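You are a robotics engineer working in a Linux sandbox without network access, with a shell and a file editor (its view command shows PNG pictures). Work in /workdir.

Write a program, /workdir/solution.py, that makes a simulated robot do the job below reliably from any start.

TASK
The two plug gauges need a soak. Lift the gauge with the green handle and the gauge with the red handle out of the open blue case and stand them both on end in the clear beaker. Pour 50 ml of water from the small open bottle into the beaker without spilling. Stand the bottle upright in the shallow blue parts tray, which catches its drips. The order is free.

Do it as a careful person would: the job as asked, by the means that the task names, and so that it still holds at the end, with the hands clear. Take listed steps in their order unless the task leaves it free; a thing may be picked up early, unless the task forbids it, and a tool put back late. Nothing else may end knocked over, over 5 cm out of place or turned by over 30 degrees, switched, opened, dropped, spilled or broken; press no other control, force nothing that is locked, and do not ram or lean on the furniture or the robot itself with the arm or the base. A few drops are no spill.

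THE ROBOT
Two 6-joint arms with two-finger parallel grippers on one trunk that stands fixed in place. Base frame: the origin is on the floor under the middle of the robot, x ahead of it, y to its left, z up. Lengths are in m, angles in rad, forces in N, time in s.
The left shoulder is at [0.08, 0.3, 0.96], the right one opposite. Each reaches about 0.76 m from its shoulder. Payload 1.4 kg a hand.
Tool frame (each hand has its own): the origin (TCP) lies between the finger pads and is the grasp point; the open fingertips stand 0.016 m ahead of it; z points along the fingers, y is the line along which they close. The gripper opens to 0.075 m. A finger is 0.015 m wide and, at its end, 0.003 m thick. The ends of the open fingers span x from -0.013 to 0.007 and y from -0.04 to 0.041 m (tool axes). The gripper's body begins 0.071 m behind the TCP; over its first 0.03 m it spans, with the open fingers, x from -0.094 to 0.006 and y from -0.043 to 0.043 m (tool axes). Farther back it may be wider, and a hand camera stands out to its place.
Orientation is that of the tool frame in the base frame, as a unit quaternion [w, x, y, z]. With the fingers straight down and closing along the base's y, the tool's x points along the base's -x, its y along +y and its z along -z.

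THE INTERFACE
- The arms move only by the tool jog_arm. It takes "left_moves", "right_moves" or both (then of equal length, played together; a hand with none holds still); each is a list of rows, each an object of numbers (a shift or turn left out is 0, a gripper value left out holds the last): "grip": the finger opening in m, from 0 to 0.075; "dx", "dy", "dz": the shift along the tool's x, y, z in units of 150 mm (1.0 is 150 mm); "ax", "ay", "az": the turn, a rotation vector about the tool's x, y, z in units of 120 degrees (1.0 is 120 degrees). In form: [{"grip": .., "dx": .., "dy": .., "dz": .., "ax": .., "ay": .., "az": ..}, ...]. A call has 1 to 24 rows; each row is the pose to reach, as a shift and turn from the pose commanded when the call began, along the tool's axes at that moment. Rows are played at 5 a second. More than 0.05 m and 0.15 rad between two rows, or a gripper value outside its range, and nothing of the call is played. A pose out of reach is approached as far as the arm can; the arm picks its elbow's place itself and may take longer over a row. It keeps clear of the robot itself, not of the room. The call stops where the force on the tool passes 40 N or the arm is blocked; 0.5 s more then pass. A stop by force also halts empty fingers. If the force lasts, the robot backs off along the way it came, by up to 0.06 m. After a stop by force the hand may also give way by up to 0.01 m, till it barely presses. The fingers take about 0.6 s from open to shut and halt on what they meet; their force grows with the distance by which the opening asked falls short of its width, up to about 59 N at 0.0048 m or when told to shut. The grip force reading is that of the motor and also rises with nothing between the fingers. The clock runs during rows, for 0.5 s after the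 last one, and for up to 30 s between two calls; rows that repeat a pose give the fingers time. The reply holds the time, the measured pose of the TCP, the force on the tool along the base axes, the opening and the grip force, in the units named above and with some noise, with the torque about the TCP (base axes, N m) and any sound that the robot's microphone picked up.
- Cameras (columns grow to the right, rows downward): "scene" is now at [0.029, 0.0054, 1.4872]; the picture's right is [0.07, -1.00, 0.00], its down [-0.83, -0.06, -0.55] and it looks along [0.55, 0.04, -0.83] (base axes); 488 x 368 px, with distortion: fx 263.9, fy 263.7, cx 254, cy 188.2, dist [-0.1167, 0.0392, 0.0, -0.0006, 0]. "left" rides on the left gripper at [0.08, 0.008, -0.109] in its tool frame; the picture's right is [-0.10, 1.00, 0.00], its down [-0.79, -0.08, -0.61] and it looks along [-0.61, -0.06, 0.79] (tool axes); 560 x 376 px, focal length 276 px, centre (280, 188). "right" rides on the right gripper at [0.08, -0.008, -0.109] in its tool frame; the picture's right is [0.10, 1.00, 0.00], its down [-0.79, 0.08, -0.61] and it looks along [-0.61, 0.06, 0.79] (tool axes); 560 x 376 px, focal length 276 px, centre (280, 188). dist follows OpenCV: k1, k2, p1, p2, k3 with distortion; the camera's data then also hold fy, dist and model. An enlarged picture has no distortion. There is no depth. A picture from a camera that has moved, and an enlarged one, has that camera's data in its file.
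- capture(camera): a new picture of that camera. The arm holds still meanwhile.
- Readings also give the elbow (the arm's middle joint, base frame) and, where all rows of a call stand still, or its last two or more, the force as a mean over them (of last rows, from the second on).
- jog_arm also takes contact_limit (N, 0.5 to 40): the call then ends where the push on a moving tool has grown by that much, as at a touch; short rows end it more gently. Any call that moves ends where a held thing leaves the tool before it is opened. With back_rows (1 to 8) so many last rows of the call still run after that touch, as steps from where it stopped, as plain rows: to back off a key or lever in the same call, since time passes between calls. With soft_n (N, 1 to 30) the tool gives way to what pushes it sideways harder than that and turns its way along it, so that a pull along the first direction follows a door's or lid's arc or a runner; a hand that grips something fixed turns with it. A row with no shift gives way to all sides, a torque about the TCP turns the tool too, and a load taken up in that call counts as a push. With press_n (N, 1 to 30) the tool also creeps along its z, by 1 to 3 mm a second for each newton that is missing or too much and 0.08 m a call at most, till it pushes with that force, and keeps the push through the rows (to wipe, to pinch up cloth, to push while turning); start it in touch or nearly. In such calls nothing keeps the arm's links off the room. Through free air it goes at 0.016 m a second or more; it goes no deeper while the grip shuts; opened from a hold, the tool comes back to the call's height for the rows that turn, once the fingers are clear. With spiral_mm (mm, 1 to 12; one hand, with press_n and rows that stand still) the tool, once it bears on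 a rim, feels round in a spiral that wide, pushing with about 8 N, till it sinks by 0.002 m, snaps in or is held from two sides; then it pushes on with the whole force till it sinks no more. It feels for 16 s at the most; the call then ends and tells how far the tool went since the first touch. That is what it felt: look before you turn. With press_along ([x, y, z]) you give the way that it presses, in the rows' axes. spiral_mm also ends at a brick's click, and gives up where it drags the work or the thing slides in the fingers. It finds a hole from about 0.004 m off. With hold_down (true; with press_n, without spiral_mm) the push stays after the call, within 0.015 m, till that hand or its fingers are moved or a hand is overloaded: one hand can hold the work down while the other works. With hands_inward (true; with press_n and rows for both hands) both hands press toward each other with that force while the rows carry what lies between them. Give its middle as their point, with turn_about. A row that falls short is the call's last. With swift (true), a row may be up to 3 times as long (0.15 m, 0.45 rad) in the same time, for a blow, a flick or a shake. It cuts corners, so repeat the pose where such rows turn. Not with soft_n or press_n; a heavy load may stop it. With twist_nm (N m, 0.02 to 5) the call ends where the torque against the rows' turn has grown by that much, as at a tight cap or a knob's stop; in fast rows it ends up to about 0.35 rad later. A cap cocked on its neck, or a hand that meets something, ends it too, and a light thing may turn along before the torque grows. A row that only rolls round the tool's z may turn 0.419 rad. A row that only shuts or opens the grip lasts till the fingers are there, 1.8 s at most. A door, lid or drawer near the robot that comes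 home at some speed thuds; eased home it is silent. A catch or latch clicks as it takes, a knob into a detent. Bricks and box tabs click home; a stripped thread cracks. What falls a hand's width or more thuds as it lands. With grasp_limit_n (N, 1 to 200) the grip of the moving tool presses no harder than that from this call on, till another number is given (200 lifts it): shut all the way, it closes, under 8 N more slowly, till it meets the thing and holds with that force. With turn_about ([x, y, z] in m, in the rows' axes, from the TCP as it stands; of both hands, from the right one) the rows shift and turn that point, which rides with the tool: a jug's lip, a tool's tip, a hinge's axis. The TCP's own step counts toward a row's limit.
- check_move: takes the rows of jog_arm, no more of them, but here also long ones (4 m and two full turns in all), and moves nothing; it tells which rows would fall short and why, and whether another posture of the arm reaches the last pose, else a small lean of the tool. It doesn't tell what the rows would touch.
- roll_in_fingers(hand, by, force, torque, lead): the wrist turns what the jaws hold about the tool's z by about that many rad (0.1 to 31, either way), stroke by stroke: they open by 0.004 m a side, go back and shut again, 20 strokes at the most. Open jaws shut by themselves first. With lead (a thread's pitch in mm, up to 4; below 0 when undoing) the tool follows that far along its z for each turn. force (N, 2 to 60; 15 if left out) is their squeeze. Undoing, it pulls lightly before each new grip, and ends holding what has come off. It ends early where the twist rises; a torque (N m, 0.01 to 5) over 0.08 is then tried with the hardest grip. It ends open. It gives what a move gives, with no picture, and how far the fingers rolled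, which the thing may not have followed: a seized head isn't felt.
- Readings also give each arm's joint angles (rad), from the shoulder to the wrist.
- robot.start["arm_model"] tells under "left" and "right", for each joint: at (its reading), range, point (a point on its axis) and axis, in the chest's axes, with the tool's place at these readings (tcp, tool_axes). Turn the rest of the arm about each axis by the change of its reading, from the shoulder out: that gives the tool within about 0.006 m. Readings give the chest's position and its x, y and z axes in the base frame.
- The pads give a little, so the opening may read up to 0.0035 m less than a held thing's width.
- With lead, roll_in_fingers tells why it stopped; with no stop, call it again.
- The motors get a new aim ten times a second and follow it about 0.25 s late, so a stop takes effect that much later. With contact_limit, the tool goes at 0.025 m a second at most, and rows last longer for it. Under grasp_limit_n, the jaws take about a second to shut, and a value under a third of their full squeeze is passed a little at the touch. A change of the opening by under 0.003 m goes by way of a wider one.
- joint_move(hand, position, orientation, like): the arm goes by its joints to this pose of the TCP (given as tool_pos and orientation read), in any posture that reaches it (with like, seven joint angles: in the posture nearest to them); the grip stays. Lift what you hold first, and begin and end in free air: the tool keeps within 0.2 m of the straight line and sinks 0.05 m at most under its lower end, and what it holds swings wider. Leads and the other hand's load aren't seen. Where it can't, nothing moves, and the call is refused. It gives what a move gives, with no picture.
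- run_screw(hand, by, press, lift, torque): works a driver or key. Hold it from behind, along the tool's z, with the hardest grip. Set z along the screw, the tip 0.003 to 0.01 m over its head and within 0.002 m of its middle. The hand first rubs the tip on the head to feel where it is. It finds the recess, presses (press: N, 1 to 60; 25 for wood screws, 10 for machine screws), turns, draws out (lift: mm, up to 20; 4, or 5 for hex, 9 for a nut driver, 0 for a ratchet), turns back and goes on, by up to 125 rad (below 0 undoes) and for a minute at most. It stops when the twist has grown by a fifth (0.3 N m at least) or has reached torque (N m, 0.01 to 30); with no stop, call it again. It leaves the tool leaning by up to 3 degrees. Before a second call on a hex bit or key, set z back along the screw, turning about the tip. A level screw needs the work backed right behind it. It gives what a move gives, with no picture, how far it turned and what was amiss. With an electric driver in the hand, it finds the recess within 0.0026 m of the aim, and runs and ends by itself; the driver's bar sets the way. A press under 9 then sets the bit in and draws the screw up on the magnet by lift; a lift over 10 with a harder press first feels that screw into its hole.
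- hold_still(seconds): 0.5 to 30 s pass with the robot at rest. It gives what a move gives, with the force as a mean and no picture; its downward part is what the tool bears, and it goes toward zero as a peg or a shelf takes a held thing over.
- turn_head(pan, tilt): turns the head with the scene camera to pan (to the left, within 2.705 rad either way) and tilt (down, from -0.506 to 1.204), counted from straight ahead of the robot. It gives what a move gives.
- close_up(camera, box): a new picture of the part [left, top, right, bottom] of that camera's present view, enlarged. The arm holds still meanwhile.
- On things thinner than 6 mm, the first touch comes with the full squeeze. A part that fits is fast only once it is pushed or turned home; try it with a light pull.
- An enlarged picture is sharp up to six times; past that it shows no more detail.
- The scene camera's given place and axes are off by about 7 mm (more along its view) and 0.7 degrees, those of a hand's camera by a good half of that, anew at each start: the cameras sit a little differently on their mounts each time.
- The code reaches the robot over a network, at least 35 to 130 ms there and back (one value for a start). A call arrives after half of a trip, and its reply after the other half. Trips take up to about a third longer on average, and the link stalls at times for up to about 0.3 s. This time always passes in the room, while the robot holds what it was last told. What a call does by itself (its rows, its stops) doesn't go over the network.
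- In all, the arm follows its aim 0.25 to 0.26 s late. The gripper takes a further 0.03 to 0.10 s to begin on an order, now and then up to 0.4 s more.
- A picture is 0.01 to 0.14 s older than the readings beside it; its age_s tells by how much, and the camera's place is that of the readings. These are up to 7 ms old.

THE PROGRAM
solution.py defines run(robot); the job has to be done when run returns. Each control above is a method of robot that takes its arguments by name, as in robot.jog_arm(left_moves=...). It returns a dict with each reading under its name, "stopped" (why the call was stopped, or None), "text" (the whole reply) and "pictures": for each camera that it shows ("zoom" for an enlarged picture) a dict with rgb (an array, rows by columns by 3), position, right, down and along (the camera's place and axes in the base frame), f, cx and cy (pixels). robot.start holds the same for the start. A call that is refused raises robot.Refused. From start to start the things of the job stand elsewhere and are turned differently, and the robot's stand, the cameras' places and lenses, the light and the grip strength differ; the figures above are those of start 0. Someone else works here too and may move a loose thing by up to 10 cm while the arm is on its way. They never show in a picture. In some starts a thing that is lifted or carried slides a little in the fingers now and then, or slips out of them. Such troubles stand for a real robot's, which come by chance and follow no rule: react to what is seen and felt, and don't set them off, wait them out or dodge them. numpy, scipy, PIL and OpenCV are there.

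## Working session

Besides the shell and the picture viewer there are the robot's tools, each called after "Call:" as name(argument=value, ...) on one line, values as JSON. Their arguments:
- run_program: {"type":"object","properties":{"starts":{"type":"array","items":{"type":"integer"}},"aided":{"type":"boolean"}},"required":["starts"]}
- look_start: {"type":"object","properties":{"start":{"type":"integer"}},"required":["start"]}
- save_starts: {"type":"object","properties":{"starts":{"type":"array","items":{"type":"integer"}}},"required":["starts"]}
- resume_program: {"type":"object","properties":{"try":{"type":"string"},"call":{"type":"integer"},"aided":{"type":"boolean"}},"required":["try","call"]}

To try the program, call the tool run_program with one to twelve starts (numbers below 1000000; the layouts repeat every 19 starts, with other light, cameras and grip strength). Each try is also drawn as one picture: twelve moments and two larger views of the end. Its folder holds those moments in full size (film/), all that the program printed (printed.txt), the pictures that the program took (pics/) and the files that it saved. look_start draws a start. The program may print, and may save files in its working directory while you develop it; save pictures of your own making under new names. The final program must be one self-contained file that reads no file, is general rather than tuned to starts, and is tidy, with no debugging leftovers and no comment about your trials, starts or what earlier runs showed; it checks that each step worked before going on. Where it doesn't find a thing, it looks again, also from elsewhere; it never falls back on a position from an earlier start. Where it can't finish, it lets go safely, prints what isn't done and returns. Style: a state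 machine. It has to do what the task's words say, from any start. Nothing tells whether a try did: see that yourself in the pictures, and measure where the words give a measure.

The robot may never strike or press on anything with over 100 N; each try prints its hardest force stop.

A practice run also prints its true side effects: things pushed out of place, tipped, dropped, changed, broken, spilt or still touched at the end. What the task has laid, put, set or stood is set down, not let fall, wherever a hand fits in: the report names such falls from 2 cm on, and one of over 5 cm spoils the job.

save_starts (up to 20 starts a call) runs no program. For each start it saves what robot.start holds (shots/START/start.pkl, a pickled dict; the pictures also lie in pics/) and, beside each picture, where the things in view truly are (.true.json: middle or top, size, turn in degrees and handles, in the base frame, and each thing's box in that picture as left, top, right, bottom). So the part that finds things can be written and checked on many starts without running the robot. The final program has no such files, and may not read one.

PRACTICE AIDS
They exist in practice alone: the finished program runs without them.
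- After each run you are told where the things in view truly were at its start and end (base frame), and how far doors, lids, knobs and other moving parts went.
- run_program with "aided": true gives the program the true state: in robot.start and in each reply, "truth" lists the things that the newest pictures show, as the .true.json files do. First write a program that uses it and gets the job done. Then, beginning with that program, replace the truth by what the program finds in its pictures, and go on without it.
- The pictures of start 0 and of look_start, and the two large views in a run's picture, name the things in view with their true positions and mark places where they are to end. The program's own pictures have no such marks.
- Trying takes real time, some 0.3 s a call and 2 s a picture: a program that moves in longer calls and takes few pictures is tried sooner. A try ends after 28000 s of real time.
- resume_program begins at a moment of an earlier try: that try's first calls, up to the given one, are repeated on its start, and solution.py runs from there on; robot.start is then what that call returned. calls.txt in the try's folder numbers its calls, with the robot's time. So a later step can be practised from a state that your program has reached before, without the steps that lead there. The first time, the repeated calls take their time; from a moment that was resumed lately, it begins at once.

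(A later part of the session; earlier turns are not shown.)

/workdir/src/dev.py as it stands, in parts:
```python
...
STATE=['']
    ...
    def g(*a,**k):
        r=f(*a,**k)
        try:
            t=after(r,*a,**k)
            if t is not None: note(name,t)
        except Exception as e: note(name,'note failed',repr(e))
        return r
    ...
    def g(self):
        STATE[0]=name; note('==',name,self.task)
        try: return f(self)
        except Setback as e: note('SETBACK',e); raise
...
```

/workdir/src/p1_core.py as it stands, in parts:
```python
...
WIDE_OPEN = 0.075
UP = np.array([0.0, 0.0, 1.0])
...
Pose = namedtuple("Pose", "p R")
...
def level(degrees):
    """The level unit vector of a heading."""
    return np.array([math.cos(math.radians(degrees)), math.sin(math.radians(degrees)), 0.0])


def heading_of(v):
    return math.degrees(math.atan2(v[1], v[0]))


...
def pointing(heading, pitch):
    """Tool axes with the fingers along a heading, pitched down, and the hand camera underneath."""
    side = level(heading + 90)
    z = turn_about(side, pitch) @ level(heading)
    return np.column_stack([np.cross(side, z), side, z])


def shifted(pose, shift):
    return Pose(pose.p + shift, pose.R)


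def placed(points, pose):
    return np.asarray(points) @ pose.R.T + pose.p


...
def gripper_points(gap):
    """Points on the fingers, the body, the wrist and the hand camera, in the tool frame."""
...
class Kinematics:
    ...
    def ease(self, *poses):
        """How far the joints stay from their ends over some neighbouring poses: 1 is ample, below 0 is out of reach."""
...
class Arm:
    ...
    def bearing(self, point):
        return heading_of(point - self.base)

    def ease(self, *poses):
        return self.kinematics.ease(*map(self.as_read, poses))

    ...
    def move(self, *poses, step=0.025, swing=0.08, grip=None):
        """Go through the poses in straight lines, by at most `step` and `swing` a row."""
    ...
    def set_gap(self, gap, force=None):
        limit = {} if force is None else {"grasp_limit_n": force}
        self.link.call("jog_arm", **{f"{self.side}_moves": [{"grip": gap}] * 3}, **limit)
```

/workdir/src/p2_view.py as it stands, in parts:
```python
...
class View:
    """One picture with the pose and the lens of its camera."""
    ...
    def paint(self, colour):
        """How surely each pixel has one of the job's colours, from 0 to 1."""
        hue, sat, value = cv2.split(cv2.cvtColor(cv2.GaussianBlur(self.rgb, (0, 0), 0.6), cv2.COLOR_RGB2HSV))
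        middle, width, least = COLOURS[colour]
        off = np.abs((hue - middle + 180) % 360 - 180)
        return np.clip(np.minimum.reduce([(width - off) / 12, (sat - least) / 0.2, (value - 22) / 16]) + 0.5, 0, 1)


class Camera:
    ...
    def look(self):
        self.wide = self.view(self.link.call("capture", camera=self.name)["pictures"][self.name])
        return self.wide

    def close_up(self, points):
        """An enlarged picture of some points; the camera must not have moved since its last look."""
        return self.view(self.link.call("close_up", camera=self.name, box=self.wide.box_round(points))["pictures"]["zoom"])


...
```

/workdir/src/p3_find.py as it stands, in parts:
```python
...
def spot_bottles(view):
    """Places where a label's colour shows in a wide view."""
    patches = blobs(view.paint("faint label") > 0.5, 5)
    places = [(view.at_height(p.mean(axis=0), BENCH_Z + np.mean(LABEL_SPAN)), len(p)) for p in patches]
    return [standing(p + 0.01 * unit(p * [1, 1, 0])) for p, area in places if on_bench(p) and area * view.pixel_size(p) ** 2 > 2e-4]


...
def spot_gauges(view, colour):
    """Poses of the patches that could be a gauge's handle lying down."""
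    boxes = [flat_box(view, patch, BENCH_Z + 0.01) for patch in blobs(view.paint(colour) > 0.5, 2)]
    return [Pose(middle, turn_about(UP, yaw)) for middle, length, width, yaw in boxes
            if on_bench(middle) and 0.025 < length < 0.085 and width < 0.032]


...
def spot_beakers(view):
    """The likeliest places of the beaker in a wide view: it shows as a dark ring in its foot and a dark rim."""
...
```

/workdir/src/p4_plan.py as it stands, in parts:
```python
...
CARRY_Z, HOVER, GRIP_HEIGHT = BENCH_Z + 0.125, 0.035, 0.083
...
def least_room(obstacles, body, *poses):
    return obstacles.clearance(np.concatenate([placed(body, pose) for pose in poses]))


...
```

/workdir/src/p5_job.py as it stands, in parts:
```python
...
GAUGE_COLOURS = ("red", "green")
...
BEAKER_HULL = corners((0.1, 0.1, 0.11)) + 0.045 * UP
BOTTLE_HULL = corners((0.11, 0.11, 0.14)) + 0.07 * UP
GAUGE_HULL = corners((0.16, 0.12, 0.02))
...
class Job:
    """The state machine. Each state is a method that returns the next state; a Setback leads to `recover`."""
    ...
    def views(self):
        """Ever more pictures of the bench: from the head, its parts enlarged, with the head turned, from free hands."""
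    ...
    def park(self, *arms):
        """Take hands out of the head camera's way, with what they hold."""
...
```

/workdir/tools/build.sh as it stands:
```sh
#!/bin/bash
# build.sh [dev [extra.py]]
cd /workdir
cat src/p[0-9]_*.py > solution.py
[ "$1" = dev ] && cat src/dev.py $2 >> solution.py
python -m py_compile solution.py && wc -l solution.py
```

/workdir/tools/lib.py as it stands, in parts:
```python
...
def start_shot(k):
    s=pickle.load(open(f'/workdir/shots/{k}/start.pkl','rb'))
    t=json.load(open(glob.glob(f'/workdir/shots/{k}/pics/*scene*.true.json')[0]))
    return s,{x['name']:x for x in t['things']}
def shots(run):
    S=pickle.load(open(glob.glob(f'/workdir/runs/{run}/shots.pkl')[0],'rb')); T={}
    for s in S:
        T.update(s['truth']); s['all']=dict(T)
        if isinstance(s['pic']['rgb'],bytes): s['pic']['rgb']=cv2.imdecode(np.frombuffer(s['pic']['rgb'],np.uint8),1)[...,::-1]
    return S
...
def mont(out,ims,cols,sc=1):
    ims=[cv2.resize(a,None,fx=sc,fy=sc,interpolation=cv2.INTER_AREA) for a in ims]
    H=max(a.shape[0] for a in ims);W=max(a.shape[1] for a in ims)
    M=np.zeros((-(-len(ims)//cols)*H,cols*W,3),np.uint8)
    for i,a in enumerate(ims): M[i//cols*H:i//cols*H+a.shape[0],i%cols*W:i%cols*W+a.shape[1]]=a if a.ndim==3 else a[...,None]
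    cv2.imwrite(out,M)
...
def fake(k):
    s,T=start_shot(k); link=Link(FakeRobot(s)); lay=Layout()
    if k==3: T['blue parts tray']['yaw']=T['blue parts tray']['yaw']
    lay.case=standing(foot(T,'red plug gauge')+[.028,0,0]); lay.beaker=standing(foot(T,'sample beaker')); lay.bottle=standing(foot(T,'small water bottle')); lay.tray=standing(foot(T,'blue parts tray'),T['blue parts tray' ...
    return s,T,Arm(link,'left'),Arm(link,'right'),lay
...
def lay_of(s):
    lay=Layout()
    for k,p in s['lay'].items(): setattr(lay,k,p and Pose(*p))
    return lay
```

View /workdir/view/a.png

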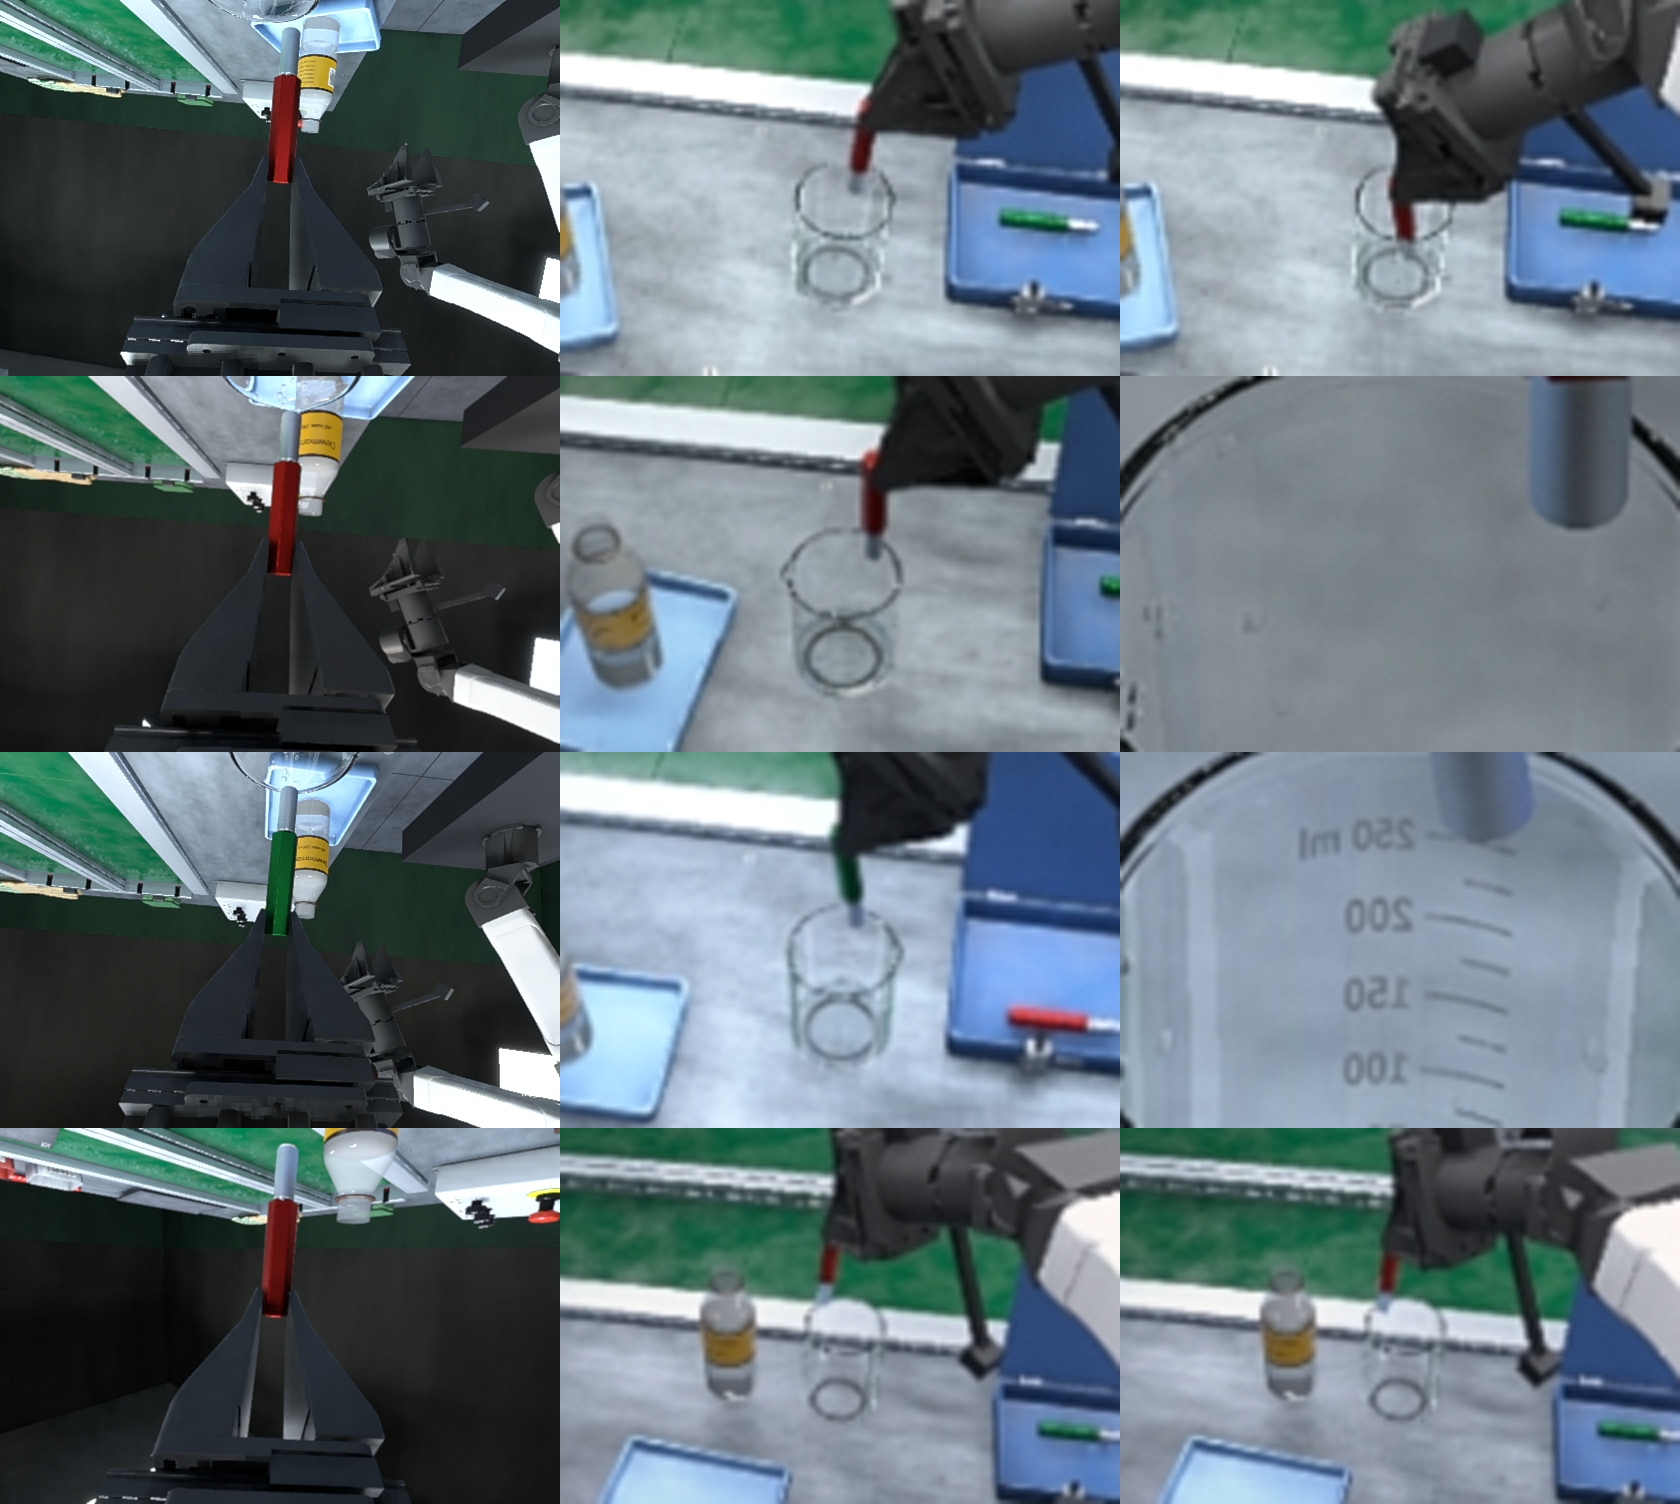

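```bash
cd /workdir; cat > /tmp/t32.py <<'E'
exec(open('/workdir/tools/lib.py').read())
S=shots('012_start4'); lay=lay_of(S[20]); s,T,L,A,tl=fake(4)
for n in vars(lay): print(n,getattr(lay,n).p,getattr(tl,n).p,heading_of(getattr(lay,n).R[:,0]))
k=L.kinematics; print(k.low,k.high,k.points,k.axes,k.zero)
for layout in (lay,tl):
  obstacles, body = layout.obstacles("bottle"), gripper_points(WIDE_OPEN)
  for pitch in (12,16,20,24,28,33,38,45):
    row=''
    for swing in range(-70,71,10):
        heading = L.bearing(layout.bottle.p) + swing
        R, back = pointing(heading, pitch), -level(heading)
        grip = Pose(layout.bottle.p + GRIP_HEIGHT * UP + 0.005 * R[:, 2], R)
        near = shifted(grip, 0.065 * back + 0.012 * UP)
        high = Pose(grip.p + 0.11 * back + 0.12 * UP, pointing(heading, pitch + 10))
        room = least_room(obstacles, body, near, shifted(grip, 0.03 * back), grip)
        row+=f'{room*1000:4.0f}'+''.join('.' if L.ease(p)>.05 else 'x' for p in (high,near,grip,shifted(grip,.14*UP)))
    print(pitch,row)
for k in range(19):
    s,T,L,A,tl=fake(k); print(k,*[f'{n} {getattr(tl,n).p[:2].round(3)}' for n in vars(tl)],T['blue parts tray']['yaw'])
E
python /tmp/t32.py
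```

```text
case [ 0.5578 -0.1823  0.88  ] [ 0.569 -0.2    0.88 ] 4.880848471556216
tray [0.4588 0.1569 0.88  ] [0.461 0.14  0.88 ] 84.24445866259347
bottle [0.5001 0.5573 0.88  ] [0.615 0.133 0.88 ] 0.0
beaker [0.6101 0.0464 0.88  ] [0.61  0.029 0.88 ] 0.0
[-2.5831 -1.5359  0.0349 -1.5359  0.0349 -2.0595] [3.0194 2.0595 3.0543 1.5359 3.1067 2.0595] [[0.0599 0.2999 0.919 ]
 [0.0799 0.2998 0.9599]
 [0.1161 0.2996 1.2214]
 [0.3492 0.2983 1.1251]
 [0.3888 0.2981 1.0512]
 [0.3494 0.2986 1.0158]] [[ 0.      0.     -1.    ]
 [ 0.0053  1.      0.    ]
 [ 0.0053  1.      0.    ]
 [ 0.0053  1.      0.    ]
 [ 1.     -0.0053  0.0012]
 [-0.0013 -0.0062  1.    ]] [ 0.0054  0.1375  2.0651  0.9378  1.5769 -0.004 ]
12 -101xx.x -86x... -72.... -54.... -38.... -38.... -38.... -38.... -38.... -38.... -38.... -38.... -34.... -28x... -34xx.x
16 -103xx.x -89x... -70.... -54.... -39.... -39.... -39.... -39.... -39.... -39.... -39.... -38.... -34.... -29x... -34xx.x
20  -94xx.x -91x... -72.... -54.... -40.... -40.... -40.... -40.... -40.... -40.... -40.... -38.... -34.... -28x... -34xx.x
24  -85xx.x -85x... -74.... -52.... -41.... -41.... -41.... -41.... -41.... -41.... -41.... -37.... -33.... -28x... -34xx.x
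28  -75xx.x -75x..x -75.... -52.... -43.... -43.... -43.... -43.... -43.... -43.... -41.... -38.... -34.... -28x..x -34xx.x
33  -63xx.x -63x..x -63.... -53.... -44.... -44.... -44.... -44.... -44.... -44.... -41.... -38.... -33.... -27x..x -34xx.x
38  -51xx.x -51x..x -51x..x -51.... -45.... -45.... -45.... -45.... -45.... -43.... -41.... -38.... -32x..x -26x..x -33xx.x
45  -46xx.x -46x..x -46x..x -46...x -46.... -46.... -46.... -46.... -45.... -43.... -41.... -37...x -31x..x -25x..x -31xx.x
12   -2xxxx  -2x..x  -2....  -2....  -2....  -4....  -8....  -8....  -8....  -8....  -8....  -8....  -8.... -12x..x -12xxxx
16    7xxxx   7x..x   7....   7....  -0....  -7....  -7....  -7....  -7....  -7....  -7....  -7....  -7.... -10x..x  -9xxxx
20   16xxxx  16x..x  16....  16....   3....  -2....  -2....  -2....  -2....  -2....  -2....  -2....  -6....  -9x..x  -9xxxx
24   25xxxx  25x..x  25x..x  25....   9....   7....   7....   7....   7....   7....   7....   0....  -5x..x  -7x..x  -9xxxx
28   35xxxx  35x..x  35x..x  30....  18....  17....  17....  17....  17....  17....   8....   2....  -4x..x  -7x..x  -9xxxx
33   47xxxx  44x.xx  37x..x  30...x  25....  22....  21....  21....  21....  17....   9....   4...x  -3x..x  -6x.xx  -9xxxx
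38   48xxxx  45xxxx  37x..x  31x..x  26...x  23...x  21...x  21....  21...x  17...x  10...x   6x..x  -2x..x  -7xxxx  -9xxxx
45   49xxxx  46xxxx  39x.xx  32x..x  27x..x  22...x  20...x  20...x  21...x  17...x  12x..x   6x..x  -1x.xx  -7xxxx  -9xxxx
0 case [ 0.519 -0.15 ] tray [0.429 0.25 ] bottle [0.583 0.173] beaker [ 0.528 -0.005] 97.0
1 case [ 0.519 -0.15 ] tray [0.43  0.208] bottle [0.579 0.091] beaker [0.46  0.067] 173.0
2 case [ 0.519 -0.15 ] tray [0.436 0.249] bottle [0.596 0.241] beaker [0.474 0.017] 21.0
3 case [ 0.469 -0.1  ] tray [0.38 0.24] bottle [0.49  0.295] beaker [0.418 0.053] -90.0
4 case [ 0.569 -0.2  ] tray [0.461 0.14 ] bottle [0.615 0.133] beaker [0.61  0.029] 84.0
5 case [ 0.519 -0.1  ] tray [0.42  0.238] bottle [0.547 0.407] beaker [0.44  0.096] 0.0
6 case [ 0.519 -0.15 ] tray [0.423 0.177] bottle [0.566 0.224] beaker [ 0.464 -0.003] 171.0
7 case [ 0.519 -0.15 ] tray [0.435 0.218] bottle [0.608 0.267] beaker [0.514 0.028] 84.0
8 case [ 0.519 -0.1  ] tray [0.43 0.24] bottle [0.537 0.193] beaker [0.43  0.063] -90.0
9 case [ 0.469 -0.1  ] tray [0.393 0.206] bottle [0.438 0.376] beaker [0.414 0.074] -180.0
10 case [ 0.569 -0.1  ] tray [0.465 0.241] bottle [0.575 0.377] beaker [0.574 0.095] 176.0
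11 case [ 0.519 -0.15 ] tray [0.428 0.204] bottle [0.599 0.299] beaker [ 0.531 -0.01 ] -114.0
12 case [ 0.519 -0.15 ] tray [0.439 0.235] bottle [0.56  0.301] beaker [0.475 0.012] -78.0
13 case [ 0.519 -0.1  ] tray [0.458 0.126] bottle [0.605 0.271] beaker [0.601 0.108] -163.0
14 case [ 0.469 -0.2  ] tray [0.373 0.2  ] bottle [0.488 0.279] beaker [0.515 0.001] -91.0
15 case [ 0.469 -0.2  ] tray [0.39  0.275] bottle [0.493 0.139] beaker [0.531 0.013] 3.0
16 case [ 0.519 -0.2  ] tray [0.529 0.147] bottle [0.569 0.278] beaker [ 0.554 -0.009] -11.0
17 case [ 0.519 -0.15 ] tray [0.429 0.16 ] bottle [0.468 0.308] beaker [0.552 0.027] 163.0
18 case [ 0.519 -0.15 ] tray [0.431 0.211] bottle [0.575 0.16 ] beaker [0.552 0.065] -108.0
```

```bash
cd /workdir; grep "fit_standing" runs/012_start4/log.txt | head -3; cat > /tmp/t33.py <<'E'
exec(open('/workdir/tools/lib.py').read())
S=shots('012_start4'); ims=[]
v=View(S[2]['pic']); print([g.p for g in spot_bottles(v)])
ims=[cv2.resize(S[2]['pic']['rgb'][...,::-1],None,fx=2,fy=2),cv2.resize((v.paint('faint label')*255).astype(np.uint8),None,fx=2,fy=2),cv2.resize(S[4]['pic']['rgb'][...,::-1],None,fx=2,fy=2),cv2.resize((View(S[4]['pic']).paint('label')*255).astype(np.uint8),None,fx=2,fy=2)]
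mont('view/a.png',ims,2,1)
E
python /tmp/t33.py
```

```text
[5 15s] fit_standing_bottle [0.5001 0.5573] 0.36
[9 19s] fit_standing_bottle [0.5001 0.5573] 0.36
[13 23s] fit_standing_bottle [0.5002 0.5573] 0.36
[array([0.4911, 0.5457, 0.88  ]), array([0.6027, 0.1485, 0.88  ]), array([0.4596, 0.3825, 0.88  ])]
```

View /workdir/view/a.png

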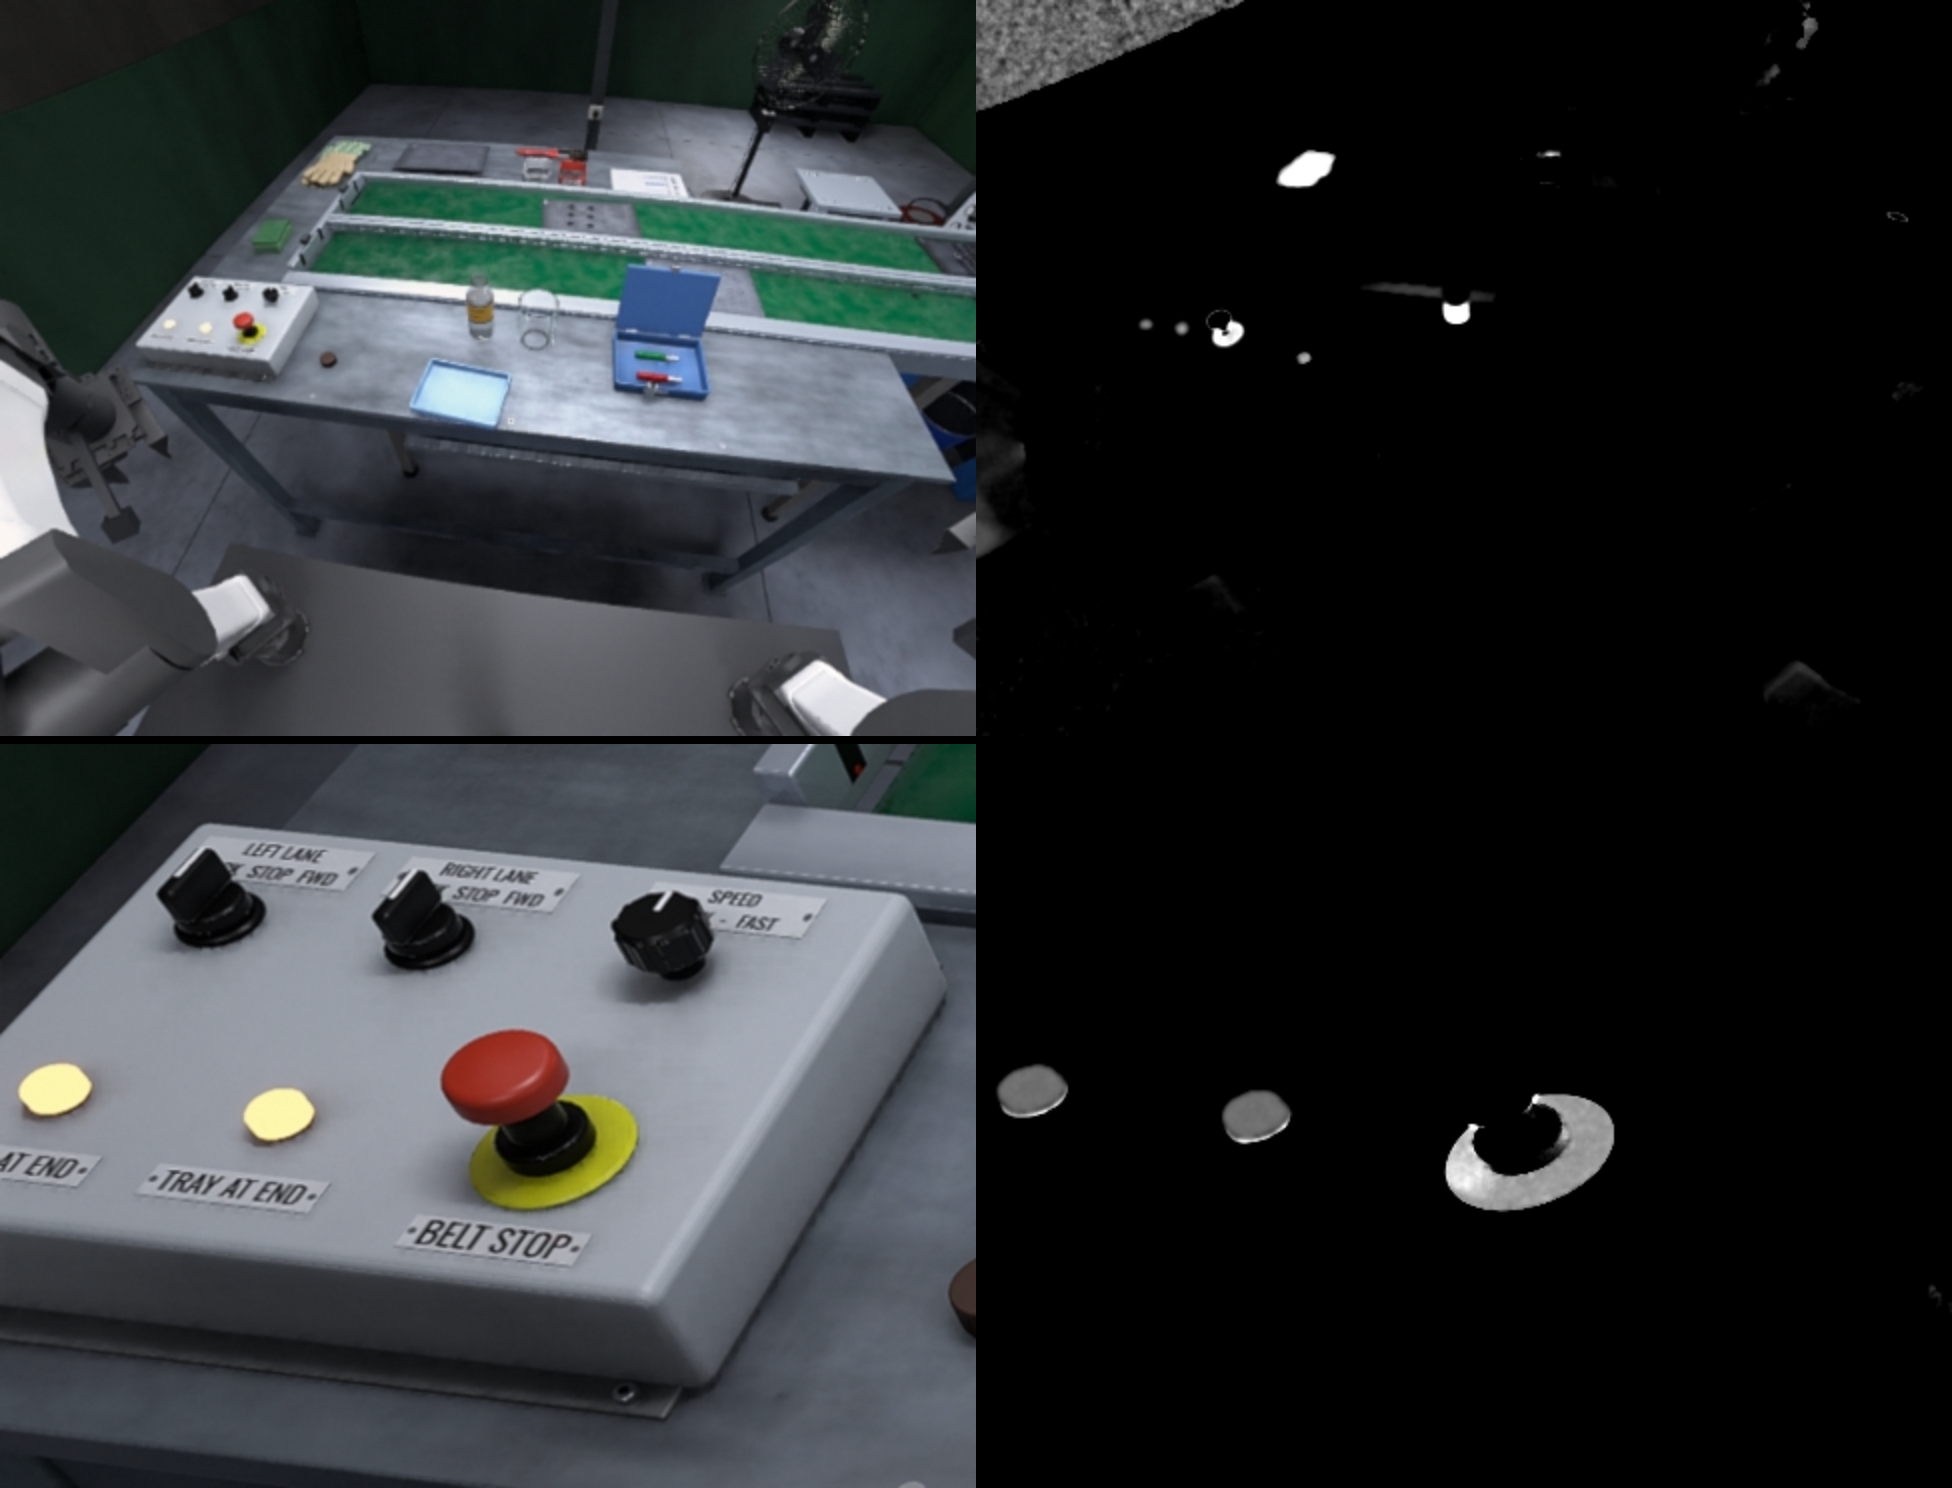

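```bash
cd /workdir; python - <<'E'
exec(open('/workdir/tools/lib.py').read())
for k in range(19):
    s,T=start_shot(k); print(k,[(n,np.round(T[n]['centre'],3).tolist()) for n in T if 'emergency' in n or 'cap' in n], T['red plug gauge']['centre'])
print(list(T))
E
cat > src/x_survey.py <<'E'
def get_ready(self):
    for arm, y in ((self.left, 0.3), (self.right, -0.3)):
        way = [Pose(np.array([x, y, z]), pointing(0, 75)) for x, z in ((0.27, 1.0), (0.33, 1.06))]
        arm.move(*way, grip=0.06); STATE[0]='calib'
        arm.camera.look(); arm.set_gap(0.02); arm.camera.look()
    self.park(self.left,self.right); STATE[0]='survey'
    cam,view=next(self.views())
    for g in spot_bottles(view)[:4]: STATE[0]='bottle'; cam.close_up(placed(BOTTLE_HULL,g))
    for g in spot_beakers(view)[:2]: STATE[0]='beaker'; cam.close_up(placed(BEAKER_HULL,g))
    for c in GAUGE_COLOURS:
        for g in spot_gauges(view,c)[:2]: STATE[0]=c; cam.close_up(placed(GAUGE_HULL,g))
Job.get_ready=get_ready
E
tools/build.sh dev src/x_survey.py
```

```text
0 [('water bottle cap', [0.45, 0.45, 0.887])] [0.491, -0.15, 0.89]
1 [('water bottle cap', [0.45, 0.45, 0.887])] [0.491, -0.15, 0.89]
2 [('water bottle cap', [0.45, 0.45, 0.887])] [0.491, -0.15, 0.89]
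3 [('water bottle cap', [0.4, 0.5, 0.887])] [0.441, -0.1, 0.89]
4 [('belt emergency stop', [0.505, 0.54, 0.961])] [0.541, -0.2, 0.89]
5 [('water bottle cap', [0.45, 0.5, 0.887]), ('belt emergency stop', [0.455, 0.64, 0.961])] [0.491, -0.1, 0.89]
6 [('belt emergency stop', [0.455, 0.59, 0.961])] [0.491, -0.15, 0.89]
7 [('water bottle cap', [0.45, 0.45, 0.887])] [0.491, -0.15, 0.89]
8 [('water bottle cap', [0.45, 0.5, 0.887])] [0.491, -0.1, 0.89]
9 [('water bottle cap', [0.4, 0.5, 0.887])] [0.441, -0.1, 0.89]
10 [('water bottle cap', [0.5, 0.5, 0.887]), ('belt emergency stop', [0.505, 0.64, 0.961])] [0.541, -0.1, 0.89]
11 [('water bottle cap', [0.45, 0.45, 0.887]), ('belt emergency stop', [0.455, 0.59, 0.961])] [0.491, -0.15, 0.89]
12 [('water bottle cap', [0.45, 0.45, 0.887])] [0.491, -0.15, 0.89]
13 [('water bottle cap', [0.45, 0.5, 0.887]), ('belt emergency stop', [0.455, 0.64, 0.961])] [0.491, -0.1, 0.89]
14 [('water bottle cap', [0.4, 0.4, 0.887]), ('belt emergency stop', [0.405, 0.54, 0.961])] [0.441, -0.2, 0.89]
15 [('water bottle cap', [0.4, 0.4, 0.887]), ('belt emergency stop', [0.405, 0.54, 0.961])] [0.441, -0.2, 0.89]
16 [] [0.491, -0.2, 0.89]
17 [('water bottle cap', [0.45, 0.45, 0.887])] [0.491, -0.15, 0.89]
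18 [('water bottle cap', [0.45, 0.45, 0.887])] [0.491, -0.15, 0.89]
['green plug gauge', 'sample beaker', 'red plug gauge', 'small water bottle', 'parts tray', 'blue parts tray', 'water bottle cap', 'gauge case catch', 'blue gauge case', 'gauge case lid', 'belt speed dial']
1718 solution.py
```

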